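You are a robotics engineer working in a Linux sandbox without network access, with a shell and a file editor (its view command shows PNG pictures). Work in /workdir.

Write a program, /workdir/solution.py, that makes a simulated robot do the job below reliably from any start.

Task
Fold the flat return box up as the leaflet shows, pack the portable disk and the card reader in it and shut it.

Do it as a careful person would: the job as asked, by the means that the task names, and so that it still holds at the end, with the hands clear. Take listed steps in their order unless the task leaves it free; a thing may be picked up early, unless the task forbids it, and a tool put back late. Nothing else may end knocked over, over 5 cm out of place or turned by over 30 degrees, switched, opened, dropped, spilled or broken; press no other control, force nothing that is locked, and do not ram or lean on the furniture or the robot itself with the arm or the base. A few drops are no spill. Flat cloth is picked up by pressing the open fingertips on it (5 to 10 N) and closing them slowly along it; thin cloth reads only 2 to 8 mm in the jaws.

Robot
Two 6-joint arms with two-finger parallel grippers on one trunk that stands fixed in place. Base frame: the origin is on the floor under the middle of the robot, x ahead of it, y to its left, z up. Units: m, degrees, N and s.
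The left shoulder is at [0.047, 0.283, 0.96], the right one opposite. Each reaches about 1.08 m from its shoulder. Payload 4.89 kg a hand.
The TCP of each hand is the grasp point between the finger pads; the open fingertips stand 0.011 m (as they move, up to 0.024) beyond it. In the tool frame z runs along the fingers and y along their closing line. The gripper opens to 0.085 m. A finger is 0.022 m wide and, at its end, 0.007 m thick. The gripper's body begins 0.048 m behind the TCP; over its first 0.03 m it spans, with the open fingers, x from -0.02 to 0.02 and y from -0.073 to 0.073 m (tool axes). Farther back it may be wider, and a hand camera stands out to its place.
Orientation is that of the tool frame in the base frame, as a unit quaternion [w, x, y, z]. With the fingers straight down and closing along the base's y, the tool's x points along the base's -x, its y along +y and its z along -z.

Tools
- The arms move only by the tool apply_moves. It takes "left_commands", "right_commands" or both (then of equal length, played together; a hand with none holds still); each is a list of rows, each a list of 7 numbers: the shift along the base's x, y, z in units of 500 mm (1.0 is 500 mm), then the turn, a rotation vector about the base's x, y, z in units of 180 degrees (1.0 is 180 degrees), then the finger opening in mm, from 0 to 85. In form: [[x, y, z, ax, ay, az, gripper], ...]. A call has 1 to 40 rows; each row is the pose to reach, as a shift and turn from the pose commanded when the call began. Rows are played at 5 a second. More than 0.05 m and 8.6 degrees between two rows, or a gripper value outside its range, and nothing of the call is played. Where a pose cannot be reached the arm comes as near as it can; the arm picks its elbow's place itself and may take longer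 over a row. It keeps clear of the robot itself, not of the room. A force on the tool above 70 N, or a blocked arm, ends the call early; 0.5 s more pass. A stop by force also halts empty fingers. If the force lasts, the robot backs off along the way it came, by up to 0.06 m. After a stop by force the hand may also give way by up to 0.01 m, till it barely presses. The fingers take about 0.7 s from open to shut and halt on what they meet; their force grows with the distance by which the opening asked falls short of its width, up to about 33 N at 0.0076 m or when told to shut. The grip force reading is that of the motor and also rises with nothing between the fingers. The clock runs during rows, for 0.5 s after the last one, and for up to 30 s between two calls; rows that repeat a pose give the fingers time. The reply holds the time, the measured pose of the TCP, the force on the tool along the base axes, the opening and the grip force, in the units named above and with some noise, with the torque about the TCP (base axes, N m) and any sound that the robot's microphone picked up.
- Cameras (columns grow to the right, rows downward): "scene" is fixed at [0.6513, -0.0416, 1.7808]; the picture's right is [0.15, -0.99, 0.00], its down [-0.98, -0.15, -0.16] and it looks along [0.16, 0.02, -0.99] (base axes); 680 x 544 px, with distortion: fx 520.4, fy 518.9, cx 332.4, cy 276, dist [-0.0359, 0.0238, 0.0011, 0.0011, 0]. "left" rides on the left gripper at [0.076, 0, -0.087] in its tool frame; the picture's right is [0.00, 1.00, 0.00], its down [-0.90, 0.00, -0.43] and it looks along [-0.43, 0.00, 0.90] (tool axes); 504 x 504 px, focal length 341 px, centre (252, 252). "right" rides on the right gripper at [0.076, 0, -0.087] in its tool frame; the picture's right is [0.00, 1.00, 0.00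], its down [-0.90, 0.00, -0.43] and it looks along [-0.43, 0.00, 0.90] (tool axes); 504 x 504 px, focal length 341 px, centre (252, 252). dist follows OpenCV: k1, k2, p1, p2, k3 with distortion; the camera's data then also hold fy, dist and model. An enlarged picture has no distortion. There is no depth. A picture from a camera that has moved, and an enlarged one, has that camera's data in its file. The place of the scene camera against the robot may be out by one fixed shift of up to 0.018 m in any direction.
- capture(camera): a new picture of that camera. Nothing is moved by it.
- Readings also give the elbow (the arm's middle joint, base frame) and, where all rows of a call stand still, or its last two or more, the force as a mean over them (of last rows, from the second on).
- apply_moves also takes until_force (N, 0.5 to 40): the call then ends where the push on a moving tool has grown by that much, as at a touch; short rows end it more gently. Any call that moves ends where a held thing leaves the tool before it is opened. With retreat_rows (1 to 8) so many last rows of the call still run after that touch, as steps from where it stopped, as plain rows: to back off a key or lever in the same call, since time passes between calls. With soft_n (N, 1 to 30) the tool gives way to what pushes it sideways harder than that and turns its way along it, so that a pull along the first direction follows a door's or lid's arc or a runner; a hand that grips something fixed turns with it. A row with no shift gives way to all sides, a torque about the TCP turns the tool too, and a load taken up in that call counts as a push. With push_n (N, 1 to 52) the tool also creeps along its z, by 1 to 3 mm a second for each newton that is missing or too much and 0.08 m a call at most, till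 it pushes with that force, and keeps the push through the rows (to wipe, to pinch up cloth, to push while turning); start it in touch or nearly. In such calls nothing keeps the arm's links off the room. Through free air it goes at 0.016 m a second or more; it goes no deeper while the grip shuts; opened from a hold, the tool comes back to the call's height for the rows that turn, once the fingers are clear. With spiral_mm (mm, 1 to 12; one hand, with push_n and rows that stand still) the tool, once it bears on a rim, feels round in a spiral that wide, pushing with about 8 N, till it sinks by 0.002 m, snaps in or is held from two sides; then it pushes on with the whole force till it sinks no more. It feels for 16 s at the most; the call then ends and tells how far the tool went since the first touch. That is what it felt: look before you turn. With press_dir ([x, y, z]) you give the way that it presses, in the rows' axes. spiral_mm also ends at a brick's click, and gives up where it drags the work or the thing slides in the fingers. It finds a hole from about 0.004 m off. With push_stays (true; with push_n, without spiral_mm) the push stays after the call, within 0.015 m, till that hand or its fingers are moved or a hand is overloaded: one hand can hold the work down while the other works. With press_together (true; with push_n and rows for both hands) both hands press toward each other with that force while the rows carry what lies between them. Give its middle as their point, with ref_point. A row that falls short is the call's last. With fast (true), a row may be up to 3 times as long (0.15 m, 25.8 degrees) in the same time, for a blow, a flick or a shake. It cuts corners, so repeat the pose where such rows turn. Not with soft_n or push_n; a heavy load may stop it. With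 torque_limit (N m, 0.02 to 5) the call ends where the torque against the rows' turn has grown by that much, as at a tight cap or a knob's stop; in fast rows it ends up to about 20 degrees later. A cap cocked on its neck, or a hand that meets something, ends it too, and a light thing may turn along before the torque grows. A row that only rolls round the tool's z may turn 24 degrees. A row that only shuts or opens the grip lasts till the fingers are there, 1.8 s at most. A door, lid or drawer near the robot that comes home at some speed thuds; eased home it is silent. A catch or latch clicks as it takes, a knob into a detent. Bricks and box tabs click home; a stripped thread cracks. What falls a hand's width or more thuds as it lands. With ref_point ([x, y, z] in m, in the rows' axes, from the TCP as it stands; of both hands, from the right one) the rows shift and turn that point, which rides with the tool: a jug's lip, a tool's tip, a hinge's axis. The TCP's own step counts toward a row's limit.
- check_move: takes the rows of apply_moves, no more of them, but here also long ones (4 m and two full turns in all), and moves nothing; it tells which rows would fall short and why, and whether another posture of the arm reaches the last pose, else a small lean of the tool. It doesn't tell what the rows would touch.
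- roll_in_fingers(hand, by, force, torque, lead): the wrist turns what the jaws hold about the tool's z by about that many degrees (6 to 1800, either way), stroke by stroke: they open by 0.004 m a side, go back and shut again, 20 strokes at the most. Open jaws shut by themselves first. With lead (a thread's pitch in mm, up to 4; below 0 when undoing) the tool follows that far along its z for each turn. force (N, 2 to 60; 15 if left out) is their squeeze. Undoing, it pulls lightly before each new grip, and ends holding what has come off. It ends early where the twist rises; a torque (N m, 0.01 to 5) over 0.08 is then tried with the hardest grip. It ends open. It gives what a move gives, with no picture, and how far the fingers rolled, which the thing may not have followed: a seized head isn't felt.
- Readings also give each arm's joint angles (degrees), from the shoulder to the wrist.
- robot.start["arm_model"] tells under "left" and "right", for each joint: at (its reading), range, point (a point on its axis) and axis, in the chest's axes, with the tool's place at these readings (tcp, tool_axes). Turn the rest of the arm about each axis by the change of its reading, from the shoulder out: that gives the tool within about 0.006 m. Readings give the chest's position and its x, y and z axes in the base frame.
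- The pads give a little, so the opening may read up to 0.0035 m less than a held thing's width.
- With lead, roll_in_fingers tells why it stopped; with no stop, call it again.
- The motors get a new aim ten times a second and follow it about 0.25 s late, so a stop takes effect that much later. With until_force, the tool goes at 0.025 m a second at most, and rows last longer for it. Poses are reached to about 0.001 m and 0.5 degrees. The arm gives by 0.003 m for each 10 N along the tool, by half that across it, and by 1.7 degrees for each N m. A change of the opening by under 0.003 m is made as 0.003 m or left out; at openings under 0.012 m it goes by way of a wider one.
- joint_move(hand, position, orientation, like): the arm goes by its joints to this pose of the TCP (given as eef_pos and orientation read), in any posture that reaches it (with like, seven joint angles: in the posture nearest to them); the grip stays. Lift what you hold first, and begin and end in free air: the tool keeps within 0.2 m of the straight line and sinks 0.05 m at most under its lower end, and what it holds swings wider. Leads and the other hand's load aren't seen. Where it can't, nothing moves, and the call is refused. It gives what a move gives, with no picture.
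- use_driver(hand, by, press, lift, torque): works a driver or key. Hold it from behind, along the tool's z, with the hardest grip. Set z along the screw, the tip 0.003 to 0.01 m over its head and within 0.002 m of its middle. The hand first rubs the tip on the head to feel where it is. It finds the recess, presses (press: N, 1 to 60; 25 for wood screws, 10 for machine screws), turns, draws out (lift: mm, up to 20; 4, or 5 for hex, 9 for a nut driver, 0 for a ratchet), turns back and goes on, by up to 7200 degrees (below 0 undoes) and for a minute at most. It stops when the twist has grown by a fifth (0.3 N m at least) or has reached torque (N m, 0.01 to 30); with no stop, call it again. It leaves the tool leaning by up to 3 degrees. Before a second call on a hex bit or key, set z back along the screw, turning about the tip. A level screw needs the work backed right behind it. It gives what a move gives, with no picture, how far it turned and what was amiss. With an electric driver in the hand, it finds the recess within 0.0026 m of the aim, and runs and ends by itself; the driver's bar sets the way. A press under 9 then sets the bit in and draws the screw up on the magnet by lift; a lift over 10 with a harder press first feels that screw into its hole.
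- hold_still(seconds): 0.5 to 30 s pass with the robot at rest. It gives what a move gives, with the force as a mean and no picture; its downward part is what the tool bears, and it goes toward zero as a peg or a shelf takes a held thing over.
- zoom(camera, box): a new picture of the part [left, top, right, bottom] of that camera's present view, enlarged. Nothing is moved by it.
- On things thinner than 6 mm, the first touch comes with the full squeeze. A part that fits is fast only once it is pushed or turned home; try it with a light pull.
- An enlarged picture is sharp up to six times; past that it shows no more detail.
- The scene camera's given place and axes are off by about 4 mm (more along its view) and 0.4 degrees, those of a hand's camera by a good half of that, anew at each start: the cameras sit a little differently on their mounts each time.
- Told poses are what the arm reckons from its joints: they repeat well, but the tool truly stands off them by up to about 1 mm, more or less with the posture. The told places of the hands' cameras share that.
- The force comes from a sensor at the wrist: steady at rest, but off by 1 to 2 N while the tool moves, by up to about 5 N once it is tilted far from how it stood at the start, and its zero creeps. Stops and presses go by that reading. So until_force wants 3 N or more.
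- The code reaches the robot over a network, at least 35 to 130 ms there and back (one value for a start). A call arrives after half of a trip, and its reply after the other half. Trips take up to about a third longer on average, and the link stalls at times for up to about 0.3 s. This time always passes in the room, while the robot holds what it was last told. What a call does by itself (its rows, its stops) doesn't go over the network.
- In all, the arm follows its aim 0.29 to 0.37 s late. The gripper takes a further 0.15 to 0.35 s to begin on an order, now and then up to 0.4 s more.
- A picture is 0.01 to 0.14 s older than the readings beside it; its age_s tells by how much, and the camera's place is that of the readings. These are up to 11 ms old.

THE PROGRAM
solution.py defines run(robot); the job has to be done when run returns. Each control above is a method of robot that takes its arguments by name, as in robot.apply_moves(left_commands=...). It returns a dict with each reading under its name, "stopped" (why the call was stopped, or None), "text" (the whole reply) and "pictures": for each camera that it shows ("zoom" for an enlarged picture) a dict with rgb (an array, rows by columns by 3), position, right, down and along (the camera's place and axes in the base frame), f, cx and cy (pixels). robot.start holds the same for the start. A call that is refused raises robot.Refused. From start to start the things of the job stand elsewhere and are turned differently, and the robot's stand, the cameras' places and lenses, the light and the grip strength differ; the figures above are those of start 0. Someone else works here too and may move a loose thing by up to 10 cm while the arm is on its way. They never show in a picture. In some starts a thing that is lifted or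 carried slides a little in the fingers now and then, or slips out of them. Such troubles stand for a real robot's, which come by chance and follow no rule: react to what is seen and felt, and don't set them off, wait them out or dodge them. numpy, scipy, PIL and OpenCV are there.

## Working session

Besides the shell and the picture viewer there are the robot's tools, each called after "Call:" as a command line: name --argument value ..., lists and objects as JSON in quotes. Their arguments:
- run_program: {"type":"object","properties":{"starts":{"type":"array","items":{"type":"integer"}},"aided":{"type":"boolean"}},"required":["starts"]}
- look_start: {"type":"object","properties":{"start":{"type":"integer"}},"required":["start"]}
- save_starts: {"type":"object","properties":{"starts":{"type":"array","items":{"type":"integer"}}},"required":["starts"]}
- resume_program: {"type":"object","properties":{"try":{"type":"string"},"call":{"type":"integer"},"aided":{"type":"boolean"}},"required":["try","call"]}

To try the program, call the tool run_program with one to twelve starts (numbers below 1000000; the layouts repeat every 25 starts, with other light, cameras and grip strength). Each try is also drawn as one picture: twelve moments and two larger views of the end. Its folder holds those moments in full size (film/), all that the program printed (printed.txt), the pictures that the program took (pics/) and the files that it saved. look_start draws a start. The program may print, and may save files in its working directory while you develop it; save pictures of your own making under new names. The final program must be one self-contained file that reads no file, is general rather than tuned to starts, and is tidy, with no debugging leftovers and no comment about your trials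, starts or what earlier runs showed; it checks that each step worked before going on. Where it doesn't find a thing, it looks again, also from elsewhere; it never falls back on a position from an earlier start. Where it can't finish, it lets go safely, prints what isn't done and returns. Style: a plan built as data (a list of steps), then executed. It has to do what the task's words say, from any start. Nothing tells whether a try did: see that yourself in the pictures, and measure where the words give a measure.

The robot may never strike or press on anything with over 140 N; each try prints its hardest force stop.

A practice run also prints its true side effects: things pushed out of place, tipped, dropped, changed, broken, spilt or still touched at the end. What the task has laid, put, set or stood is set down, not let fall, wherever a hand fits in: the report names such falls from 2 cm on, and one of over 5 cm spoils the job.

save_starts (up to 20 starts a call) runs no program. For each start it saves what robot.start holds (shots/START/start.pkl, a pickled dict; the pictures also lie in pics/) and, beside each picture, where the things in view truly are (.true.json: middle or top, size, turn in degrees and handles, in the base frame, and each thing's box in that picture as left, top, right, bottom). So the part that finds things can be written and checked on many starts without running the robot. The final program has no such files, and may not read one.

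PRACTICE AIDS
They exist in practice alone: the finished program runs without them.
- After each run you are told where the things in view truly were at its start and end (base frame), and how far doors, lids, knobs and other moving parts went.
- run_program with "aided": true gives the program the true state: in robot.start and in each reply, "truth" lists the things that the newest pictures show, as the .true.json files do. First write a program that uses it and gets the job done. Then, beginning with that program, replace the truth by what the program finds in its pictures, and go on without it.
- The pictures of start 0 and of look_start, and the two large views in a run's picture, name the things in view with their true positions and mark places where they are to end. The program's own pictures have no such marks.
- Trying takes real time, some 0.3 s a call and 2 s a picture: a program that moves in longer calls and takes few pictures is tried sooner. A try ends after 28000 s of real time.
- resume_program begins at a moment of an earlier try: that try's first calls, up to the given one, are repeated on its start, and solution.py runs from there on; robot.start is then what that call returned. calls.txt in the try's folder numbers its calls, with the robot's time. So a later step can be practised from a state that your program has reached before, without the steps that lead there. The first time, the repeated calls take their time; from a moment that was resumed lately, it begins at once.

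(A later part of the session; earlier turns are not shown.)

```bash
cd /workdir && cat src/a_model.py src/b_vision.py
```

```text
"""Folds the flat return box, packs the portable disk and the card reader in it, and shuts it.

Lengths are in millimetres and angles in degrees.  The box's own frame has its origin under the
middle of the base, y toward the lid and z up.  A hand's place is that of its closed fingertips.
"""
from collections import namedtuple
from itertools import product

import cv2
import numpy as np
from scipy.spatial.transform import Rotation

X, Y, UP = np.eye(3)


class Trouble(Exception):
    """A step did not have the effect that it should have had."""


def require(holds, trouble):
    if not holds:
        raise Trouble(trouble)


def vec(*parts):
    return np.array(parts, float)


def turn(axis, angle):
    return cv2.Rodrigues(np.radians(angle) * np.asarray(axis, float))[0]


def turn_of(matrix):
    """The rotation vector of a matrix, in degrees."""
    return np.degrees(Rotation.from_matrix(matrix).as_rotvec())


def heading(angle):
    return vec(np.cos(np.radians(angle)), np.sin(np.radians(angle)), 0)


def slope(angle):
    """A direction in the y-z plane, counted from the y axis upward."""
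    return np.roll(heading(angle), 1)


def bearing(way):
    return np.degrees(np.arctan2(way[1], way[0]))


def wrap(angle, period=360):
    return (angle + period / 2) % period - period / 2


def between(start, end, count):
    """So many even steps from start to end, the start left out."""
    return np.linspace(start, end, count + 1)[1:]


# ---------------------------------------------------------------------------------- the things

CARD = 3.0
RIM = 56.0
BEVEL = 2.5
Panel = namedtuple('Panel', 'parent hinge out outline')


def band(*rows):
    """The outline that has these half widths at these values of y."""
    return [(x, y) for x, y in rows] + [(-x, y) for x, y in rows[::-1]]


def blank_panels():
    """Each panel as it lies flat: its parent, a point of its crease, the way out, its outline."""
    panels = {
        'base': Panel(None, None, None, band((91.5, -76.5), (91.5, 76.5))),
        'front wall': Panel('base', (0, -76.5), -Y, band((92.5, -76.5), (92.5, -129.7))),
        'ridge': Panel('front wall', (0, -129.7), -Y, band((91, -129.7), (91, -136.3))),
        'inner wall': Panel('ridge', (0, -136.3), -Y, band((89, -136.3), (86, -188.2))),
        'back wall': Panel('base', (0, 76.5), Y, band((92, 76.5), (92, 129.4))),
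        'lid': Panel('back wall', (0, 129.4), Y, band((88, 129.4), (88, 274))),
        'flap': Panel('lid', (0, 272.5), Y, band((82.5, 272.5), (71, 319))),
    }
    side = [(91.5, -74.3), (145, -74.3), (145, 74.3), (91.5, 74.3)]
    ear = [(95, 73.2), (143, 73.2), (143, 114), (133, 133), (95, 133)]
    wing = [(87, 136.5), (97, 139), (106, 144), (115, 154), (124, 168), (132.6, 186),
            (132.6, 250), (87, 266)]
    for sx, name in ((-1, 'left'), (1, 'right')):
        panels[f'{name} side'] = Panel('base', (91.5 * sx, 0), sx * X, np.multiply(side, (sx, 1)))
        panels[f'{name} wing'] = Panel('lid', (87 * sx, 200), sx * X, np.multiply(wing, (sx, 1)))
        for sy, end in ((-1, 'front'), (1, 'back')):
            panels[f'{name} {end} ear'] = Panel(f'{name} side', (120 * sx, 73.2 * sy), sy * Y,
                                                np.multiply(ear, (sx, sy)))
    return panels


class Thing:
    """Convex plates joined by creases, lying at pose = (x, y, yaw) on a floor of some height."""

    def __init__(self, name, colour, panels, thickness):
        self.name, self.colour, self.panels, self.thickness = name, colour, panels, thickness
        self.pose = None
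        self.floor = 0.0
        self.angles = {part: 0.0 for part, panel in panels.items() if panel.parent}
        self.flat = {part: np.array([(x, y, z) for z in (0, thickness) for x, y in panel.outline])
                     for part, panel in panels.items()}

    @property
    def axes(self):
        return turn(UP, self.pose[2])

    def at(self, *point):
        """A point of the thing's own frame in the base frame."""
        return vec(*self.pose[:2], self.floor) + self.axes @ np.ravel(point)

    def local(self, points):
        return (points - self.at(0, 0, 0)) @ self.axes

    def plates(self, pose=None, floor=None, angles=()):
        """The corners of each plate in the base frame, for the present state or a varied one."""
        pose = self.pose if pose is None else pose
        angles = {**self.angles, **dict(angles)}
        frames = {None: (turn(UP, pose[2]), vec(*pose[:2], self.floor if floor is None else floor))}
        for part, panel in self.panels.items():
            axes, origin = frames[panel.parent]
            if angles.get(part):
                hinge = vec(*panel.hinge, CARD / 2)
                bent = axes @ turn((panel.out[1], -panel.out[0], 0), angles[part])
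                axes, origin = bent, origin + (axes - bent) @ hinge
            frames[part] = axes, origin
        return {part: flat @ frames[part][0].T + frames[part][1] for part, flat in self.flat.items()}


class Item(Thing):
    """A block to be packed; its length lies along its own x."""

    def __init__(self, name, colour, length, width, height):
        outline = band((length / 2, -width / 2), (length / 2, width / 2))
        super().__init__(name, colour, {'body': Panel(None, None, None, outline)}, height)
        self.flat['body'][:, 2] = np.clip(self.flat['body'][:, 2], BEVEL, height - BEVEL)
        self.half, self.width = vec(length, width) / 2, width

    def outline(self, shift=0):
        """Points all over the item's foot, in the base frame."""
        points = np.array(list(product(np.linspace(-1, 1, 5), (-1, 0, 1), [0]))) * (*self.half, 0)
        return points @ self.axes.T + self.at(0, 0, 0) + shift


def keeps_off(thing, half, points):
    """How far these points keep from a rectangle round the middle of a thing."""
    return (np.abs(thing.local(points)[..., :2]) - half).max(-1).min()


# -------------------------------------------------------------------------------------- vision

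GRID = 3.0
GRID_X = np.arange(450, 1200, GRID)
GRID_Y = np.arange(-560, 720, GRID)
MOUNT_DOUBT = {'scene': vec(12, 12, 12, 0.4, 0.4, 0.4), 'left': vec(2, 2, 3, 0.3, 0.3, 0.3),
               'right': vec(2, 2, 3, 0.3, 0.3, 0.3)}
Fit = namedtuple('Fit', 'share doubt')


class View:
    """A picture sorted into colours.  `mounts` holds each camera's error: a shift and a turn."""

    def __init__(self, camera, picture, mounts):
        self.camera, self.mounts = camera, mounts
        self.position = 1000 * np.array(picture['position'])
        self.axes = np.column_stack([picture[key] for key in ('right', 'down', 'along')])
        self.focal = vec(picture['f'], picture.get('fy', picture['f']))
        self.centre = vec(picture['cx'], picture['cy']) - 0.5
        self.dist = picture.get('dist')
        rgb = cv2.GaussianBlur(np.float32(picture['rgb']), (0, 0), 0.7) + 6
        red, green, blue = np.moveaxis(rgb, 2, 0)
        self.shape = green.shape

        # Tints are taken against the table's, which cancels the camera's colour cast.
        warm, navy, usual = np.log(red / blue), np.log(blue / green), (-0.46, 0.17)
        for spread in (0.25, 0.15, 0.1):
            near = (np.hypot(warm - usual[0], 2 * (navy - usual[1])) < spread) & (green > 70)
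            if near.mean() > 0.02:
                usual = np.median(warm[near]), np.median(navy[near])
        warm, navy = warm - usual[0], navy - usual[1]
        light = np.median(green[near]) if near.any() else 130
        self.colours = {
            'table': (abs(warm) < 0.22) & (abs(navy) < 0.11) & (green > 0.35 * light),
            'card': (warm > 0.68) & (warm < 1.6) & (green > 0.2 * light),
            'white': (warm > 0.25) & (warm < 0.68) & (green > 0.55 * light),
            'navy': (navy > 0.12) & (warm < 0),
        }
        self.colours['no card'] = self.colours['table'] | ((warm > 1.7) & (red > 0.5 * light))
        # Each of these passes through zero where a thing of that colour borders on the table.
        self.borders = {'card': warm - 0.42, 'white': warm - 0.25, 'navy': navy - 0.12}

    def eye(self, mount=None):
        mount = self.mounts[self.camera] if mount is None else mount
        return self.position + self.axes @ mount[:3], self.axes @ turn(mount[3:], 1)

    def project(self, points, mount=None):
        position, axes = self.eye(mount)
        rays = (points - position) @ axes
        flat = rays[..., :2] / np.maximum(rays[..., 2:], 5)
        if self.dist is not None:
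            k1, k2, p1, p2, k3 = self.dist
            x, y = flat[..., 0], flat[..., 1]
            r = np.minimum(x * x + y * y, 1.5)
            gain = 1 + r * (k1 + r * (k2 + r * k3))
            flat = np.stack([x * gain + 2 * p1 * x * y + p2 * (r + 2 * x * x),
                             y * gain + 2 * p2 * x * y + p1 * (r + 2 * y * y)], -1)
        return flat * self.focal + self.centre

    def cover(self, plates):
        """The pixels that these plates hide."""
        mask = np.zeros(self.shape, np.uint8)
        for corners in plates.values():
            fill_hull(mask, self.project(corners))
        return mask

    def from_above(self, image, height):
        """An image of this view as it lies on the grid at a height."""
        grid = np.stack(np.broadcast_arrays(GRID_X[:, None], GRID_Y[None, :], height), -1)
        return sample(image, self.project(grid))


def fill_hull(mask, points):
    hull = cv2.convexHull(np.float32(np.clip(points, -8000, 8000)))
    cv2.fillConvexPoly(mask, np.int32(np.round(hull * 16)), 1, cv2.LINE_8, 4)


def sample(image, pixels):
    return cv2.remap(np.float32(image), np.float32(pixels), None, cv2.INTER_LINEAR)


def search(view, thing, yaws):
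    """Looks for a thing's outline all over the table; gives a score of up to 1 and the pose."""
    height = thing.floor + thing.thickness / 2
    colours = view.colours
    own = colours[thing.colour] | colours['white'] if thing.colour == 'navy' else colours[thing.colour]
    ground = colours['table'] | (colours['card'] & (thing.colour != 'card'))
    own, ground, main = (view.from_above(mask, height) for mask in (own, ground, colours[thing.colour]))
    if thing.colour == 'card':
        own -= ground
    eye, along = view.eye()[0], view.axes[:, 2]
    middle = (eye + along * (height - eye[2]) / along[2])[:2]
    half = int((max(np.abs(flat).max() for flat in thing.flat.values()) * 1.15 + 25) / GRID)
    best = 0.0, None
    for yaw in yaws:
        inside = np.zeros((2 * half + 1,) * 2, np.uint8)
        for corners in thing.plates(vec(*middle, yaw)).values():
            shadow = eye + (corners - eye) * ((eye[2] - height) / (eye[2] - corners[:, 2:]))
            fill_hull(inside, (shadow[:, 1::-1] - middle[::-1]) / GRID + half)
        ring = cv2.dilate(inside, np.ones((9, 9), np.uint8)) - inside

        def mean(image, mask):
            return cv2.filter2D(image, -1, np.float32(mask / mask.sum()), borderType=cv2.BORDER_CONSTANT)

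        within, around = mean(own, inside), mean(ground, ring)
        score = 0.6 * within + 0.4 * around if thing.colour == 'card' else within * around
        if thing.colour == 'navy':
            score *= np.minimum(1, mean(main, inside) / 0.2)
        i, j = np.unravel_index(score.argmax(), score.shape)
        if score[i, j] > best[0]:
            best = score[i, j], vec(GRID_X[i], GRID_Y[j], yaw)
    return best


def find_edges(view, thing, plates, parts, reach):
    """Pairs points of the model's outline with the border seen within `reach` mm of each.

    Gives the points as weights on the plates' corners, the border's pixels and normals, and the
    number of points that are in plain view.
    """
    corners = np.vstack(list(plates.values()))
    weights, first = [], 0
    for part, plate in plates.items():
        if part in parts:
            hull = first + cv2.convexHull(np.float32(view.project(plate)), returnPoints=False)[:, 0]
            for i, j in zip(hull, np.roll(hull, -1)):
                count = int(np.linalg.norm(corners[j] - corners[i]) / 4)
                weights += [(i, j, (k + 0.5) / count) for k in range(1, count - 1)]
        first += len(plate)
    i, j, t = np.transpose(weights)
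    blend = np.zeros((len(t), len(corners)))
    blend[np.arange(len(t)), i.astype(int)], blend[np.arange(len(t)), j.astype(int)] = 1 - t, t
    points = blend @ corners
    pixels = view.project(points)
    along = view.project(points + 0.01 * (corners[j.astype(int)] - corners[i.astype(int)])) - pixels
    normals = along[:, ::-1] * (1, -1) / np.maximum(np.linalg.norm(along, axis=1, keepdims=True), 1e-9)
    scale = view.focal[0] / np.linalg.norm(points - view.position, axis=1)

    def profile(image, offsets):
        return sample(image, pixels[:, None] + normals[:, None] * np.asarray(offsets)[..., None])

    free = ((profile(view.cover(plates), [2, 4, 7]).max(1) < 0.1)
            & (pixels > 4).all(1) & (pixels < np.subtract(view.shape[::-1], 5)).all(1))
    offsets = np.arange(-(int(reach * scale.max()) + 5), int(reach * scale.max()) + 6)
    border, own, table = (profile(image, offsets) for image in (
        view.borders[thing.colour], view.colours[thing.colour], view.colours['table']))
    k = np.arange(4, len(offsets) - 4)
    crossing = ((border[:, k] > 0) & (border[:, k + 1] <= 0)
                & (own[:, k - 1] + own[:, k - 2] + own[:, k - 3] + own[:, k - 4] > 1.5)
                & (table[:, k + 2] + table[:, k + 3] + table[:, k + 4] > 2))
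    place = offsets[k] + border[:, k] / np.maximum(border[:, k] - border[:, k + 1], 1e-6)
    place = np.where(crossing, place, 1e4)
    place = place[np.arange(len(place)), np.abs(place).argmin(1)]
    found = free & (np.abs(place) < reach * scale + 1)
    zero = len(offsets) // 2
    plain = found | (free & (table[:, zero - 4] + own[:, zero - 4] > 0.5)
                     & (table[:, zero + 4] + own[:, zero + 4] > 0.5))
    return blend[found], (pixels + normals * place[:, None])[found], normals[found], plain.sum()


def fit(views, thing, parts=None, reach=10, doubt=(20, 20, 8), floor=0, hinges=(), calibrate=False):
    """Moves the model onto the outline seen in these views.

    The pose is fitted within `doubt`, and if asked also the floor's height, the angles of some
    creases and the cameras' mounts.  Gives the share of the outline that then matches, and the
    doubt that is left in the pose.
    """
    cameras = sorted({view.camera for view in views}) if calibrate else []
    mounts = views[0].mounts
    state = np.concatenate([thing.pose, [thing.floor], [thing.angles[hinge] for hinge in hinges]]
                           + [mounts[camera] for camera in cameras])
    spread = np.concatenate([doubt, [floor + 1e-3], [15.0] * len(hinges)]
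                            + [MOUNT_DOUBT[camera] for camera in cameras])
    own = 4 + len(hinges)
    prior = np.concatenate([state[:own], np.zeros(6 * len(cameras))])
    # Misses count in pixels, but from close by in steps of 0.8 mm.
    units = [max(1, 0.8 * view.focal[0] / np.linalg.norm(thing.at(0, 0, 0) - view.position)) for view in views]

    def misses(state):
        plates = thing.plates(state[:3], state[3], zip(hinges, state[4:own]))
        corners = np.vstack(list(plates.values()))
        varied = dict(zip(cameras, state[own:].reshape(-1, 6)))
        return np.concatenate([
            ((view.project(blend @ corners, varied.get(view.camera)) - pixels) * normals).sum(1) / unit
            for view, unit, (blend, pixels, normals, _) in zip(views, units, edges)])

    for span in (reach, reach, 0.6 * reach, 0.4 * reach, 4, 3, 2.5):
        plates = thing.plates()
        edges = [find_edges(view, thing, plates, parts or plates, max(span, 2.5)) for view in views]
        miss = misses(state)
        if len(miss) < 12:
            return Fit(0.0, np.array(doubt, float))
        slopes = np.column_stack([(misses(state + step) - miss) / 0.05 for step in 0.05 * np.eye(len(state))])
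        step = np.zeros(len(state))
        for _ in range(4):
            weight = 0.25 / (1 + ((miss + slopes @ step) / (0.3 * span)) ** 2) ** 2
            stiffness = slopes.T @ (slopes * weight[:, None]) + np.diag(spread ** -2.0)
            step = np.linalg.solve(stiffness, (prior - state) / spread ** 2 - slopes.T @ (weight * miss))
        state = state + step
        thing.pose, thing.floor = state[:3], state[3]
        thing.angles.update(zip(hinges, state[4:own]))
        mounts.update(zip(cameras, state[own:].reshape(-1, 6)))
    return Fit((np.abs(misses(state)) < 2).sum() / sum(edge[3] for edge in edges),
               np.sqrt(np.diag(np.linalg.inv(stiffness))[:3]))


def fitting_angles(views, thing, hinge, angles):
    """The least and the greatest of these angles of a crease at which the outline is as seen."""
    votes = [view.colours['card'].astype(np.int8) - view.colours['no card'] for view in views]
    scores = np.array([sum(vote[view.cover(thing.plates(angles={hinge: angle})) > 0].sum()
                           for view, vote in zip(views, votes)) for angle in angles])
    good = np.asarray(angles)[scores >= scores.max() - 30 - 0.03 * np.ptp(scores)]
    return good.min(), good.max()


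def table_corner(views, height):
    """The x of the table's edge that faces the robot, and the y of its right edge."""
    table = np.max([view.from_above(view.colours['table'], height) for view in views], 0)
    corner = []
    for grid, counts in ((GRID_X, table.sum(1)), (GRID_Y, table.sum(0))):
        rise = [np.min(counts[i:i + 8]) - np.max(counts[i - 8:i]) for i in range(8, len(grid) * 2 // 5)]
        corner.append(grid[8 + int(np.argmax(rise))])
    return np.array(corner)
```

```bash
cd /workdir && cat src/c_robot.py src/d_job.py
```

```text
# ------------------------------------------------------------------------------------ the hands

TIP = 24.0
DOWN = np.diag([-1.0, 1.0, -1.0])
PAD = np.array([(x, y, 0) for x in (-11, 11) for y in (-6.5, 6.5)], float)
FINGER = np.array([(x, y, 0) for x in (-11, 11) for y in (0, 6.5)] + [(-7, 12, -6), (7, 12, -6)], float)
Pose = namedtuple('Pose', 'tip axes grip')


def posture(toward=0, tilt=0, roll=0):
    """Fingers down, rolled about the upright, with the wrist leaning toward a heading."""
    return turn(heading(toward + 90), tilt) @ turn(UP, roll) @ DOWN


def shortening(grip):
    """How far the fingertips draw back as the jaws open."""
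    return 54.6 - 55 * np.sqrt(1 - (grip / 110 - 0.12) ** 2)


def bulge(axes, way):
    """How far the shut fingers stand out from their tip along a direction."""
    return max((FINGER * (1, side, 1) @ axes.T @ way).max() for side in (1, -1))


def touching(point, normal, axes):
    """Where the tip is when the foremost corner of the shut pads lies on this point of a face."""
    corners = PAD @ axes.T
    depths = corners @ normal
    return point - corners[depths < depths.min() + 0.5].mean(0)


def raised(pose, by):
    return pose._replace(tip=pose.tip + by * UP)


class Arm:
    """The chain of an arm's six moving joints, to tell beforehand what it reaches and nears."""

    JOINTS = [0, 1, 3, 4, 5, 6]

    def __init__(self, model, chest):
        self.rest = np.array(model['at'])[self.JOINTS]
        self.limits = np.array(model['range'])[self.JOINTS].T
        self.points = 1000 * (np.array(model['point'])[self.JOINTS] + chest)
        self.spins = np.array(model['axis'])[self.JOINTS]
        self.axes = np.array(model['tool_axes']).T
        self.tip = 1000 * (np.array(model['tcp']) + chest) + TIP * self.axes[:, 2]

    def forward(self, joints):
        axes, shift, points, spins = np.eye(3), np.zeros(3), [], []
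        for point, spin, angle in zip(self.points, self.spins, joints - self.rest):
            points.append(axes @ point + shift)
            spins.append(axes @ spin)
            axes = axes @ turn(spin, angle)
            shift = points[-1] - axes @ point
        return axes @ self.tip + shift, axes @ self.axes, np.array(points), np.array(spins)

    def roll_near(self, pose):
        """The roll of a pose, in the turn of the wrist that the joint's range allows."""
        lean = lean_of(pose.axes)
        roll = bearing((turn(lean, -1) @ pose.axes @ DOWN)[:, 0])
        facing = bearing(pose.tip - 266 * pose.axes[:, 2] - self.points[0])
        return facing + wrap(roll - facing)

    def solve(self, pose, joints=None):
        """The joint angles for a pose, with room to spare at each joint, or None."""
        if np.linalg.norm((pose.tip - 266 * pose.axes[:, 2] - self.points[0])[:2]) > 960:
            return None
        if joints is None:
            joints = self.rest.copy()
            facing = bearing(pose.tip - self.points[0])
            joints[0] += (facing - bearing(self.tip - self.points[0])) * self.spins[0][2]
            joints[5] = (self.roll_near(pose) - facing) * self.spins[5][2]
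        for _ in range(30):
            tip, axes, points, spins = self.forward(joints)
            miss = np.r_[pose.tip - tip, 5 * turn_of(pose.axes @ axes.T)]
            if np.linalg.norm(miss) < 0.5:
                return joints
            slopes = np.vstack([np.radians(np.cross(spins, tip - points).T), 5 * spins.T])
            step = slopes.T @ np.linalg.solve(slopes @ slopes.T + 0.01 * np.eye(6), miss)
            joints = np.clip(joints + step * min(1, 25 / np.abs(step).max()),
                             self.limits[0] + 6, self.limits[1] - 6)
        return None

    def balls(self, joints):
        """Middles and radii of balls that wrap the forearm, the wrist and the hand."""
        tip, axes, points, _ = self.forward(joints)

        def tool(*point):
            return tip + axes @ point

        rods = [(points[2], points[3], 45), (points[3], points[4], 50),
                (points[4], tool(0, 0, -266), 50), (tool(0, 0, -290), tool(0, 0, -130), 44),
                (tool(-45, 0, -120), tool(85, 0, -122), 20), (tool(0, -48, -90), tool(0, 48, -90), 20),
                (tool(0, 0, -12), tool(0, 0, -60), 16)]
        return (np.vstack([np.linspace(a, b, 8) for a, b, _ in rods]),
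                np.repeat([radius for _, _, radius in rods], 8))


def lean_of(axes):
    """The turn about a level axis that takes the fingers from straight down to where they point."""
    way = np.cross(-UP, axes[:, 2])
    size = np.linalg.norm(way)
    return way * np.degrees(np.arctan2(size, -axes[2, 2])) / max(size, 1e-9)


def room_between(balls, others):
    (middles, radii), (other_middles, other_radii) = balls, others
    return (np.linalg.norm(middles[:, None] - other_middles, axis=2) - radii[:, None] - other_radii).min()


class Hand:
    """Moves one hand through poses, and keeps what was last read and last commanded."""

    def __init__(self, job, name):
        self.job, self.name, self.other = job, name, None
        self.arm = Arm(job.reading['arm_model'][name], np.array(job.reading['chest position']))
        self.aim = Pose(self.tip, self.axes, min(self.gap, 85))
        self.pressing = False
        self.headroom = 0

    def read(self, key):
        return np.array(self.job.reading[f'{self.name}_{key}'])

    @property
    def axes(self):
        return Rotation.from_quat(np.roll(self.read('orientation'), -1)).as_matrix()

    @property
    def tip(self):
        return 1000 * self.read('eef_pos') + TIP * self.axes[:, 2]

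    @property
    def gap(self):
        return 1000 * float(self.read('finger_gap'))

    @property
    def holds(self):
        return self.gap > self.aim.grip + 1.5

    @property
    def force(self):
        return self.read('mean force' if f'{self.name}_mean force' in self.job.reading else 'contact_force')

    @property
    def joints(self):
        return self.read('joint angles')[Arm.JOINTS]

    def settle(self):
        """Counts the next move from where the hand really is."""
        self.aim = Pose(self.tip, self.axes, self.aim.grip)

    def rows(self, stops, step):
        """Short steps through the stops; the wrist rolls the way that its range allows."""
        rows, last = [], self.aim
        for stop in stops:
            start, end = (np.r_[pose.tip, lean_of(pose.axes), self.arm.roll_near(pose)] for pose in (last, stop))
            change = end - start
            count = max(np.linalg.norm(change[:3]) / step, np.linalg.norm(change[3:]) / 7.5, 1)
            for part in between(start, end, int(np.ceil(count - 1e-6))):
                rows.append(Pose(part[:3], turn(part[3:6], 1) @ posture(roll=part[6]), stop.grip))
            last = stop
        return rows

    def keep_apart(self, rows):
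        others, joints = self.other.arm.balls(self.other.joints), self.joints
        allowed = min(-5, room_between(self.arm.balls(joints), others) - 3)
        for row in rows[::-2][::-1]:
            found = self.arm.solve(row, joints)
            joints = joints if found is None else found
            require(room_between(self.arm.balls(joints), others) > allowed, 'the arms would meet')

    def go(self, *stops, step=40, rest=0, carrying=False, **options):
        """Moves through the stops and rests there for some rows; tells if a touch ended the move."""
        rows = self.rows(stops, step)
        self.keep_apart(rows)
        rows += rows[-1:] * rest
        self.pressing = 'push_stays' in options
        while rows:
            played, rows = rows[:40], rows[40:]
            tcp = self.aim.tip - TIP * self.aim.axes[:, 2]
            commands = [[*((row.tip - TIP * row.axes[:, 2] - tcp) / 500).tolist(),
                         *(turn_of(row.axes @ self.aim.axes.T) / 180).tolist(), float(row.grip)]
                        for row in played]
            stopped = self.job.call('apply_moves', **{f'{self.name}_commands': commands}, **options)['stopped']
            self.aim = played[-1]
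            if stopped or 'push_n' in options:
                self.settle()
            if stopped and 'as much as was asked' in stopped:
                return True
            if stopped:
                require('left the tool' in stopped and not carrying, f'the {self.name} hand was {stopped[:70]}')
                done = np.argmin([np.linalg.norm(row.tip - self.tip) for row in played])
                rows = (played[done + 1:] or played[-1:]) + rows
        return False

    def set_jaws(self, grip, rest=2):
        self.go(self.aim._replace(grip=grip), rest=rest)

    def ease_off(self, by=45):
        """Ends a press; the hand's aim lies deeper than the hand until it is clear."""
        self.settle()
        if self.pressing:
            self.go(raised(self.aim, by), rest=1)
            self.settle()

    def rise(self, height):
        """The pose straight above, at this height over the table if the hand is lower."""
        self.ease_off()
        return raised(self.aim, max(0, self.job.table + height - self.aim.tip[2]))

    def travel(self, goal, height=110, rest=1):
        """Goes up, across at a height over the table and down to the goal."""
        height = max(height, self.headroom)
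        start = self.rise(height)
        self.go(start, raised(goal, max(0, self.job.table + height - goal.tip[2])), goal, rest=rest)
        require(np.linalg.norm(self.tip - goal.tip) < 8, f'the {self.name} hand did not get to its place')

    def touch(self, depth, force=3, **options):
        """Sinks gently until it bears on something; tells whether it did within that depth."""
        self.settle()
        return self.go(raised(self.aim, -depth), step=1.5 if depth < 12 else 3, until_force=force, **options)

    def press(self, force):
        """Presses down, and keeps pressing while the other hand works."""
        self.go(self.aim, rest=12, push_n=force, push_stays=True, press_dir=[0, 0, -1])
        require(self.force[2] > 0.4 * force, f'the {self.name} hand found nothing to press on')



# -------------------------------------------------------------------------------------- the job

USUAL_TABLE = 740.0
FOLDING_Y, PACKING_Y = 225.0, 122.0
LOOK_HEIGHT = 190.0
RESTS = {'left': (560, 500), 'right': (560, -260)}
ALL_YAWS, HALF_YAWS = range(-180, 180, 6), range(-90, 90, 5)
# Which hand pins the box, where and how; and where the other hand looks from meanwhile.
Hold = namedtuple('Hold', 'hand spot axes eye height', defaults=[CARD])


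class Job:
    """What is known of the room and the things, and the ways to learn more."""

    def __init__(self, robot):
        self.robot, self.reading = robot, robot.start
        self.left, self.right = Hand(self, 'left'), Hand(self, 'right')
        self.left.other, self.right.other = self.right, self.left
        self.mounts = {camera: np.zeros(6) for camera in MOUNT_DOUBT}
        self.box = Thing('box', 'card', blank_panels(), CARD)
        self.box.floor = USUAL_TABLE
        self.items = {item.name: item for item in (Item('portable disk', 'navy', 96, 52, 16),
                                                   Item('card reader', 'white', 80, 44, 17))}
        self.loose = set()
        self.corner = None
        self.work_pose = None
        self.clicks = 0

    @property
    def table(self):
        return self.box.floor

    def call(self, control, **arguments):
        self.reading = getattr(self.robot, control)(**arguments)
        self.clicks += str(self.reading.get('heard', '')).count('click')
        return self.reading

    def view(self, camera):
        return View(camera, self.robot.capture(camera=camera)['pictures'][camera], self.mounts)

    def pose(self, point, axes, grip=0):
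        """A hand's pose, given in the box's frame."""
        return Pose(self.box.at(point), self.box.axes @ axes, grip)

    def park(self, hand):
        place = vec(*RESTS[hand.name], self.table + 230)
        if np.linalg.norm(hand.tip - place) > 20:
            hand.travel(Pose(place, posture(), 0), 230, rest=0)

    def make_way(self, hand):
        """Takes a hand out to its own side of the box."""
        side = 1 if hand is self.left else -1
        place = vec(min(hand.tip[0], 680), np.clip(self.box.pose[1] + 300 * side, -260, 540),
                    self.table + max(LOOK_HEIGHT, hand.headroom))
        if hand.pressing or side * (hand.tip[1] - place[1]) < -10:
            hand.travel(Pose(place, posture(), 0), 150, rest=0)

    def view_from(self, hand, spot, height=LOOK_HEIGHT, roll=0):
        """A picture with the fingers above a spot, or as near to that as the arm gets."""
        shoulder = hand.arm.points[0][:2]
        way = spot[:2] - shoulder
        spot = shoulder + way * min(1, 850 / np.linalg.norm(way))
        hand.travel(Pose(vec(*spot, self.table + max(height, hand.headroom)), posture(roll=roll), 0), min(height, 170))
        return self.view(hand.name)

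    def view_down(self, spot):
        """A picture by the right hand, which leans so that its camera looks straight down."""
        hand, axes = self.right, posture(-125, 25, -125)
        shoulder = hand.arm.points[0][:2]
        way = spot[:2] + 60 * heading(-125)[:2] - shoulder
        spot = shoulder + way * min(1, 950 / np.linalg.norm(way))
        hand.travel(Pose(vec(spot[0], max(spot[1], self.corner[1]), self.table + 150), axes, 0), 130)
        return self.view(hand.name)

    def match_box(self, views, reach=10):
        """Fits the box's pose and loose creases to these views; a poor match changes nothing."""
        box = self.box
        before = box.pose, dict(box.angles)
        result = fit(views, box, [part for part in box.panels if not part.endswith('ear')], reach,
                     doubt=(reach, reach, reach / 3), hinges=sorted(self.loose))
        if result.share > 0.65 and (result.doubt < (2, 2, 0.7)).all():
            return True
        box.pose, box.angles = before
        return False

    def view_box(self, hand, eye):
        return [self.view_from(hand, self.box.at(*eye, 0))]

    def look(self, hand, eye):
        """Measures the box from above a point of it; searches for it if it is not there."""
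        box = self.box
        for nearer in (1, 0.7, 0.4, 0):
            views = self.view_box(hand, np.multiply(eye, nearer))
            if self.match_box(views):
                return views
            views.append(self.view('scene'))
            if not self.match_box(views, 20):
                score, pose = max((search(view, box, box.pose[2] + np.arange(-48, 49, 4)) for view in views),
                                  key=lambda found: found[0])
                if score > 0.45:
                    box.pose = pose
                for hinge in [part for part in box.panels if part in self.loose]:
                    self.measure(views, hinge)
                self.match_box(views, 20)
        raise Trouble('the box is not to be seen')

    def measure(self, views, hinge, low=0, high=130):
        """The range of angles that a crease may have, going by the outline."""
        least, most = fitting_angles(views, self.box, hinge, np.arange(low, high, 2.0))
        self.box.angles[hinge] = np.clip(self.box.angles[hinge], least, most)
        return least, most

    def in_place(self, slack):
        return self.work_pose is None or (np.abs(wrap(self.box.pose - self.work_pose)) < (slack, slack, slack / 4)).all()

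    def pin(self, hold):
        """One hand pins the box and the other measures it, for it may have been moved until then."""
        hand = getattr(self, hold.hand)
        corner = -(PAD @ hold.axes.T)[:, 2].min()
        place = vec(*hold.spot, hold.height + corner)

        def pinned():
            return hand.pressing and np.linalg.norm(self.box.local(hand.tip) - place) < 9

        for _ in range(2):
            if not pinned():
                self.make_way(hand.other)
                hand.travel(self.pose(place + 3 * UP, hold.axes), 130, rest=0)
                hand.press(32)
            views = self.look(hand.other, hold.eye)
            require(self.in_place(24), 'the box has been moved')
            if pinned():
                return hand.other, views
        raise Trouble('the box is not where it was seen')

    def back_off(self):
        """Lets go of everything and takes both hands clear."""
        for hand in sorted((self.left, self.right), key=lambda hand: hand.pressing):
            try:
                hand.settle()
                if hand.holds:
                    hand.set_jaws(min(85, hand.gap + 16), rest=4)
                self.park(hand)
            except (Trouble, self.robot.Refused) as trouble:
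                print(f'While backing off: {trouble}.')
```

```bash
cd /workdir && cat src/e_fold.py
```

```text
# ------------------------------------------------------------------------- finding and placing

def survey(job):
    """Finds the blank and the table's height and edge, and calibrates the cameras on the blank."""
    box = job.box
    for hand in (job.left, job.right):
        job.park(hand)
    score, box.pose = search(job.view('scene'), box, ALL_YAWS)
    for hand, spot in ((job.left, (720, 300)), (job.left, (720, 80)), (job.right, (720, -100))):
        if score < 0.6:
            job.park(hand.other)
            found = search(job.view_from(hand, vec(*spot), 330), box, ALL_YAWS)
            score, box.pose = max((score, box.pose), found, key=lambda found: found[0])
    require(score > 0.45, 'the flat box is not to be seen')

    job.park(job.right)
    views = [job.view_from(job.left, box.at(0, 60, 0))]
    require(fit(views, box, reach=25, floor=20).share > 0.6, 'the flat box is not where it was seen')
    near = box.at(0, 40, 0) - 50 * X
    job.left.travel(Pose(near + 14 * UP, posture(), 0))
    require(job.left.touch(24), 'the table is not where it was seen')
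    touched = job.left.tip

    views = []
    for hand, y, height, roll in ((job.left, 60, 190, 0), (job.left, 130, 130, -90), (job.left, 20, 190, 90),
                                  (job.right, -60, 190, 0), (job.right, -90, 130, 90)):
        if hand is job.right:
            job.make_way(job.left)
        views.append(job.view_from(hand, box.at(0, 60, 0) + (y - 60) * Y, height, roll))
    job.park(job.right)
    views.append(job.view('scene'))
    box.floor = touched[2] - CARD + 0.3
    fit(views[:1], box, reach=12)
    require((np.abs(box.local(touched)[:2]) < (85, 150)).all(), 'the flat box has been moved')
    fit(views, box, reach=25, calibrate=True)
    require(fit(views, box, reach=6, calibrate=True).share > 0.8, 'the views of the flat box disagree')
    job.corner = table_corner(views, job.table)
    for item in job.items.values():
        item.floor = job.table
        score, pose = search(views[-1], item, HALF_YAWS)
        item.pose = pose if score > 0.7 else None


def bring(job, y):
    """Slides the box, by a side that stands, to a place where both arms reach all they need to."""
    box = job.box
    goal = job.work_pose = vec(np.clip(765, job.corner[0] + 100, job.corner[0] + 140), y, 0)
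    for _ in range(4):
        job.make_way(job.right)
        job.look(job.left, (0, 60))
        if job.in_place(12):
            return
        # The long end swings past the robot, where nothing stands, and keeps off the items.
        yaw = wrap(box.pose[2])
        yaw += 360 * (yaw < -90)
        x = job.corner[0] + 90 if abs(yaw) > 20 else goal[0]
        via = vec(x, y + 45 * (1 - np.cos(np.radians(yaw))), yaw)
        way = [vec(*box.pose[:2], yaw)]
        for stop in (via, vec(x, y, 0), goal):
            change = np.abs(stop - way[-1])
            way += list(between(way[-1], stop, int(max(*change[:2] / 15, change[2] / 4)) + 1))

        def grips(sx, roll):
            return [Pose(vec(*pose[:2], job.table) + turn(UP, pose[2]) @ (91.5 * sx, 0, 22.5),
                         posture(roll=pose[2] + roll), 0) for pose in way]

        def reached(hand, poses):
            joints, count = hand.arm.solve(poses[0]), 0
            while joints is not None and count < len(poses):
                joints = hand.arm.solve(poses[count], joints)
                count += joints is not None
            return count

        standing = [sx for sx, side in SIDES.items() if box.angles[side] > 45 and box.angles['lid'] < 70]
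        require(standing, 'no side stands to move the box by')
        count, hand, poses = max(((reached(hand, grips(sx, roll)), hand, grips(sx, roll))
                                  for hand in (job.left, job.right) for sx in standing for roll in (90, -90)),
                                 key=lambda option: option[0])
        require(count > 1, 'the box is out of reach')
        job.make_way(hand.other)
        hand.travel(poses[0]._replace(grip=44))
        hand.set_jaws(0, rest=3)
        if 1 < hand.gap < 6:
            hand.go(*poses[1:count], rest=1, carrying=True)
            box.pose = way[count - 1]
        hand.set_jaws(36)
    raise Trouble('the box did not come to the work place')


# ------------------------------------------------------------------------------------- folding

SIDES = {-1: 'left side', 1: 'right side'}
SIDE_TOP, EAR_TOP = 180, 188
# A point of a crease, the way out along the flat panel and the panel's width there.
Crease = namedtuple('Crease', 'hinge out width')
# How a flat panel is creased: the finger's roll and load, how far it is bent, where it must stay.
Fold = namedtuple('Fold', 'part crease hold roll load top least')

ON_FRONT = Hold('left', (0, -100), posture(90, 45, 0), (0, -150))
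FROM_BACK = Hold('left', (0, 45), posture(90, 35, 0), (0, -110))
FROM_FRONT = Hold('right', (-15, -35), posture(-100, 40, -100), (0, 110))
BETWEEN_EARS = Hold('right', (0, -40), posture(-90, 35, 0), (0, 110))
ON_LID = Hold('right', (0, 160), posture(-100, 40, -100), (0, 260))
IN_TRAY = Hold('right', (0, 15), posture(-100, 30, -100), (0, 150))
ON_RIDGE = Hold('right', (0, -65.3), posture(-90, 45, -90), (0, 90), RIM)

INNER_WALL = Fold('inner wall', Crease(vec(0, -133, CARD / 2), -Y, 55.2), ON_FRONT, 90, 15, 100, 28)
FLAP = Fold('flap', Crease(vec(0, 272.5, CARD / 2), Y, 46.5), ON_LID, -90, 16, 130, 50)
NEAR_WING = Fold('left wing', Crease(vec(-87, 222, CARD / 2), -X, 45.6), ON_LID, 0, 16, 170, 80)
FAR_WING = Fold('right wing', Crease(vec(87, 222, CARD / 2), X, 45.6), ON_LID._replace(eye=(110, 260)), 0, 16, 170, 80)


def pry(job, hand, crease, axes, load):
    """Raises a flat panel a little: the fingertip presses on its cut edge and lifts it by friction."""
    hinge, out, width = crease
    outward = job.box.axes @ out
    place = (hinge + out * (width + 15)) * (1, 1, 0)
    hand.travel(job.pose(place + 4 * UP, axes))
    place[2] = 0.4 + (job.box.local(hand.tip)[2] if hand.touch(7) else 0)
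    hand.go(job.pose(place, axes), rest=2)
    unloaded, advance, push = hand.force, 5.5, 0
    while push < load - 1.2 and (place - hinge) @ out - advance > width - 2:
        place = place - out * advance
        hand.go(job.pose(place, axes), step=2, rest=2)
        push = (hand.force - unloaded) @ outward
        advance = 2.5 if push < 1.5 else (load - push) / 2.6
    give = max(push, 0) / 2.8

    def arc(angle):
        cos, sin, _ = heading(angle)
        return place + (width - give) * (sin * UP - (1 - cos) * out)

    hand.go(*(job.pose(arc(angle), axes) for angle in between(0, 38, 12)), rest=1)
    clear = (hinge + out * (width + 15)) * (1, 1, 0)
    hand.go(*(job.pose(point, axes) for point in (arc(38) + out * (give + 2) - 3 * UP, clear + 10 * UP,
                                                  clear + 2 * UP)), step=10)


def sweep(job, hand, crease, axes, top):
    """Pushes a panel that has been pried up over to the angle `top`, and lets it spring back."""
    hinge, out, width = crease

    def on_face(radius, angle):
        cos, sin, _ = heading(angle)
        return hinge + out * (radius * cos + 1.5 * sin + 11) + UP * (radius * sin - 1.5 * cos)

    def at_edge(angle):
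        point = on_face(width, angle) - 11 * UP - out * np.interp(angle, (30, 60), (2.5, 0))
        return vec(*point[:2], max(point[2], 1.5))

    way = [at_edge(angle) for angle in np.linspace(14, 90, 16)]
    way += [on_face(width - 11, angle) for angle in between(90, top, int((top - 90) / 7) + 1)]
    hand.go(*(job.pose(point, axes) for point in way), step=10, rest=2)
    way = [on_face(width - 11, angle) for angle in np.arange(top - 12, 75, -12)]
    hand.go(*(job.pose(point, axes) for point in way + [way[-1] + 8 * out + 30 * UP]), step=20)


def fold_up(job, fold):
    """Creases a panel that lies on the table, so that it stays up."""
    axes = posture(roll=fold.roll)
    hand, _ = job.pin(fold.hold)
    job.loose.add(fold.part)
    pry(job, hand, fold.crease, axes, fold.load)
    sweep(job, hand, fold.crease, axes, fold.top)
    job.box.angles[fold.part] = fold.top / 2 + 2
    views = job.view_box(hand, fold.hold.eye)
    least, _ = job.measure(views, fold.part)
    job.match_box(views)
    require(least > 15 and job.box.angles[fold.part] > fold.least, f'the {fold.part} did not stay up')


def side_options(job, sx):
    """Ways to share the raising of a side between the hands, each with its merit."""
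    for holder, sy, roll in product((job.right, job.left), (-1, 1), (0, 180)):
        worker, crease = holder.other.arm, Crease(vec(91.5 * sx, -25 * sy, CARD / 2), sx * X, 53.5)
        working = [worker.solve(job.pose(crease.hinge + crease.out * out + up * UP, posture(roll=roll)))
                   for out, up in ((72, 0), (-35, 15), (72, 110))]
        if any(joints is None for joints in working):
            continue
        eye = vec(55 * sx, -110 * sy) + 55 * job.box.axes[0, :2]
        for y, spin in product((35, 62), (-50, -35, -22, -10, 10, 22, 35, 50)):
            hold = Hold(holder.name, (-15 * sx, y * sy), posture(90 * sy + spin, 40, 90 * sy + spin), eye)
            held = holder.arm.solve(job.pose((*hold.spot, 10), hold.axes))
            if held is not None:
                room = min(room_between(holder.arm.balls(held), worker.balls(joints)) for joints in working)
                merit = min(room, 25) + min(held[2], working[0][2], 40) / 4 - abs(spin) / 5 - y / 10
                yield merit, Fold(SIDES[sx], crease, hold, roll, 13, SIDE_TOP, 62)


def raise_side(job, which):
    """Folds up the side that is nearest the robot, or the one that still lies flat."""
    if which == 'near':
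        sx = min(SIDES, key=lambda sx: job.box.at(100 * sx, 0, 0)[0])
    else:
        sx = min(SIDES, key=lambda sx: job.box.angles[SIDES[sx]])
    options = list(side_options(job, sx))
    require(options, 'the side is out of reach')
    fold_up(job, max(options, key=lambda option: option[0])[1])


def fold_ears(job, end):
    """Turns the two ears at one end of the sides inward."""
    box = job.box
    hold, sy = (FROM_BACK, -1) if end == 'front' else (FROM_FRONT, 1)
    hand, _ = job.pin(hold)
    ears = {sx: side.replace('side', f'{end} ear') for sx, side in SIDES.items()}
    for sx, ear in ears.items():
        tilt = 0 if hand is job.left else 25 if sx > 0 else 8
        axes, height = posture(-135, tilt), 22 + 0.3 * tilt
        hinge = vec(sx * (91.5 + (height + 12) * heading(min(box.angles[SIDES[sx]], 86))[0]), 73.2 * sy, height)

        def at(angle):
            cos, sin, _ = heading(angle)
            along, across = vec(-sx * sin, sy * cos, 0), vec(sx * cos, sy * sin, 0)
            return job.pose(hinge + 44 * along + across * (1.5 + bulge(axes, -across)), axes)

        hand.travel(at(-55), 100, rest=0)
        hand.go(*map(at, between(-55, EAR_TOP, 20)), *[at(EAR_TOP)] * 2, *map(at, np.arange(140, 65, -15)))
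        box.angles[ear] = 81
    views = job.look(hand, hold.eye)
    for ear in ears.values():
        require(job.measure(views, ear, -40, 100)[1] > 60, f'the {ear} did not stay in')


def set_sides_upright(job):
    """Turning the ears leaves the sides leaning out; a push brings them back."""
    hand, _ = job.pin(BETWEEN_EARS)
    for sx, side in SIDES.items():
        hand.travel(job.pose((135 * sx, 45, 38), posture()), 100, rest=0)
        hand.go(*(job.pose((x * sx, 45, 38), posture()) for x in (103, 103, 103, 125)), step=8)
        job.box.angles[side] += 7
    job.look(hand, BETWEEN_EARS.eye)
    require(all(job.box.angles[side] > 70 for side in SIDES.values()), 'the sides lean out')


# ------------------------------------------------------------------------------- the front wall

# The angles of the front wall, of the ridge and of the inner wall to the front wall; how far along
# the inner wall the leading finger lies; the opening; the hand's tilt.  An open finger curls under
# a load along its length, so the hand tilts to take the load on the pad.
ROLLING = np.array([(0, 12, 104, 20, 0, 25), (25, 12, 106, 20, 0, 25), (50, 12, 102, 28, 0, 14),
                    (70, 12, 96, 35, 0, 7), (87, 12, 86, 35, 0, 3), (87, 12, 86, 35, 45, 3),
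                    (87, 12, 92, 35, 48, 30), (88, 12, 120, 36, 41, 27), (88, 20, 140, 38, 32, 18),
                    (90, 40, 160, 40, 22, 6), (90, 80, 180, 42, 12, 0)], float)


def rolling_pose(job, wall, ridge, inner, radius, grip, tilt):
    angle = wall + inner
    axes = turn(X, tilt) @ posture(180, np.interp(angle, (130, 170), (0, 15)))
    face = slope(270 - angle)
    point = (vec(0, -76.5, CARD / 2) + 53.2 * slope(180 - wall) + 6.6 * slope(180 - wall - ridge)
             + radius * slope(180 - angle) + face * (CARD / 2 - (FINGER @ axes.T @ face).min()))
    return job.pose(point + axes @ (0, -grip / 2, shortening(grip)), axes, grip)


def lock_front(job):
    """Raises the front wall, rolls the inner wall over the ears and presses its tabs home."""
    box, left = job.box, job.left
    right, _ = job.pin(FROM_BACK)
    job.loose.add('front wall')
    right.travel(job.pose((0, -200, 15), turn(X, 25) @ posture()), rest=0)
    right.go(rolling_pose(job, *ROLLING[0]), step=8, rest=1)
    for start, end in zip(ROLLING, ROLLING[1:]):
        count = int(np.abs(end - start)[[0, 2, 4, 5]].sum() / 6) + 1
        right.go(*(rolling_pose(job, *state) for state in between(start, end, count)), step=10, rest=1)
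    pinch = job.pose((0, -73.2, box.local(right.aim.tip)[2]), posture(180, 15))
    right.go(pinch, rest=4)
    require(7.5 < right.gap < 11.5, 'the double wall is not between the fingers')
    box.angles.update({'front wall': 90, 'ridge': 88, 'inner wall': 92})

    right.set_jaws(12, rest=3)
    axes = posture(45, 25, -45)
    left.go(left.rise(90), job.pose((45, -20, 90), axes), job.pose((45, -74, 66), axes), rest=1)
    left.press(35)
    for _ in range(3):
        if job.clicks < 2:
            right.set_jaws(0, rest=4)
            right.set_jaws(12, rest=4)
    require(job.clicks >= 2, 'the tabs did not click home')
    right.set_jaws(30)
    left.go(left.rise(100), job.pose((45, 60, 150), axes))
    for side in SIDES.values():
        box.angles.update({side: 89, side.replace('side', 'front ear'): 90})
    job.loose.clear()


# -------------------------------------------------------------------------------------- the lid

def on_lid(wall, lid, along, off=0):
    """A point so far along the lid and so far outside it, for these angles of the two creases."""
    return vec(0, 76.5, CARD / 2) + 52.9 * slope(wall) + along * slope(wall + lid) + off * slope(wall + lid - 90)


def on_flap(wall, lid, flap, along, off=0):
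    return on_lid(wall, lid, 143.1) + along * slope(wall + lid + flap) + off * slope(wall + lid + flap - 90)


def lift_lid(job):
    """Creases the back wall by lifting the lid at its flap; a slight pull keeps the lid straight."""
    box = job.box
    hand, _ = job.pin(IN_TRAY)
    flap = np.clip(box.angles['flap'], 55, 75)

    def pinch(wall, bend, pull, grip=0, along=20):
        return job.pose(on_flap(wall, 0, bend, along) + pull * slope(wall), posture(90, 90 - wall - bend), grip)

    start = box.angles['back wall']
    hand.travel(pinch(start, flap, 0, 40, 90), rest=0)
    hand.go(pinch(start, flap, 0, 40), step=20, rest=1)
    hand.set_jaws(0, rest=4)
    require(1.5 < hand.gap < 5, 'the flap is not between the fingers')
    job.loose |= {'back wall', 'lid'}
    states = [(start, flap, 0), (start + 5, flap, 3), (55, 60, 3), (82, 48, 3), (55, 60, 2), (36, flap, 0)]
    hand.go(*(pinch(*state) for before, after in zip(states, states[1:]) for state in between(before, after, 8)),
            rest=1, carrying=True)
    hand.set_jaws(50, rest=3)
    hand.go(pinch(36, flap, 0, 50, 90))
    hand.headroom = 230
    box.angles.update({'back wall': 32, 'lid': 3})
    views = job.view_box(hand, IN_TRAY.eye)
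    job.measure(views, 'back wall', 0, 90)
    job.match_box(views)
    require(box.angles['back wall'] > 18, 'the lid did not stay raised')


def shut(job):
    """Pushes the lid over from behind, tucks its flap in behind the front wall and presses it down."""
    box, right = job.box, job.right
    left, _ = job.pin(ON_RIDGE)

    def by_its_end(wall):
        return job.pose(on_lid(wall, 0, 143.1, 1.5) - 25 * slope(70) - 11 * slope(160), posture(90, 20, -90))

    def on_its_face(wall, lid, along, tilt):
        axes = posture(90, tilt, -90)
        return job.pose(touching(on_lid(wall, lid, along, 1.5), slope(wall + lid - 90), axes), axes)

    def tucking(lid, flap):
        axes = posture(-90, 30, -90)
        return job.pose(touching(on_flap(90, lid, flap, 25, 1.5), slope(lid + flap), axes), axes)

    def via(axes, *points):
        return [job.pose((0, *point), axes) for point in points]

    behind = posture(90, 20, -90)
    left.travel(*via(behind, (335, 45)), rest=0)
    left.go(*map(by_its_end, np.linspace(15, 70, 14)), step=15)
    left.go(*(on_its_face(*state) for state in between((72, 0, 118, 20), (90, 0, 70, 35), 8)),
            *(on_its_face(90, lid, 70, 35) for lid in between(0, 57, 14)), step=15, rest=2)
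    box.angles.update({'back wall': 90, 'lid': 57})

    right.ease_off(22)
    right.go(*via(ON_RIDGE.axes, (-115, 75)), *via(posture(-90, 30, -90), (-115, 125), (-85, 130)), step=20)
    right.go(tucking(56, 60), tucking(59, 68), step=8, rest=1)
    behind = posture(90, 35, -90)
    left.go(*via(behind, (18, 114), (110, 100), (110, 50)),
            job.pose(touching(vec(0, 78.5, 48), Y, behind), behind), step=20, rest=1)
    states = [(59, 68), (62, 85), (66, 105), (71, 110), (75, 103)]
    right.go(*(tucking(*state) for before, after in zip(states, states[1:]) for state in between(before, after, 5)), rest=2)

    left.go(*via(behind, (110, 55), (100, 110)), *via(posture(90, 20, -90), (0, 110)), step=20)
    require(not left.go(on_its_face(90, 75, 82, 20), step=5, rest=1, until_force=14), 'the flap did not go in')
    right.go(right.aim._replace(tip=right.aim.tip + box.axes @ (0, -40, 20)), step=10)
    left.go(*(on_its_face(90, lid, 100, 20) for lid in (80, 85, 91)), step=3, rest=3, until_force=25)
    left.go(raised(left.aim, 30), step=6)
    box.angles.update({'back wall': 88, 'lid': 92, 'flap': 88})
    job.make_way(right)
    require(job.measure(job.look(left, (0, 130)), 'lid', 0, 96)[0] > 82, 'the lid did not stay down')
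```

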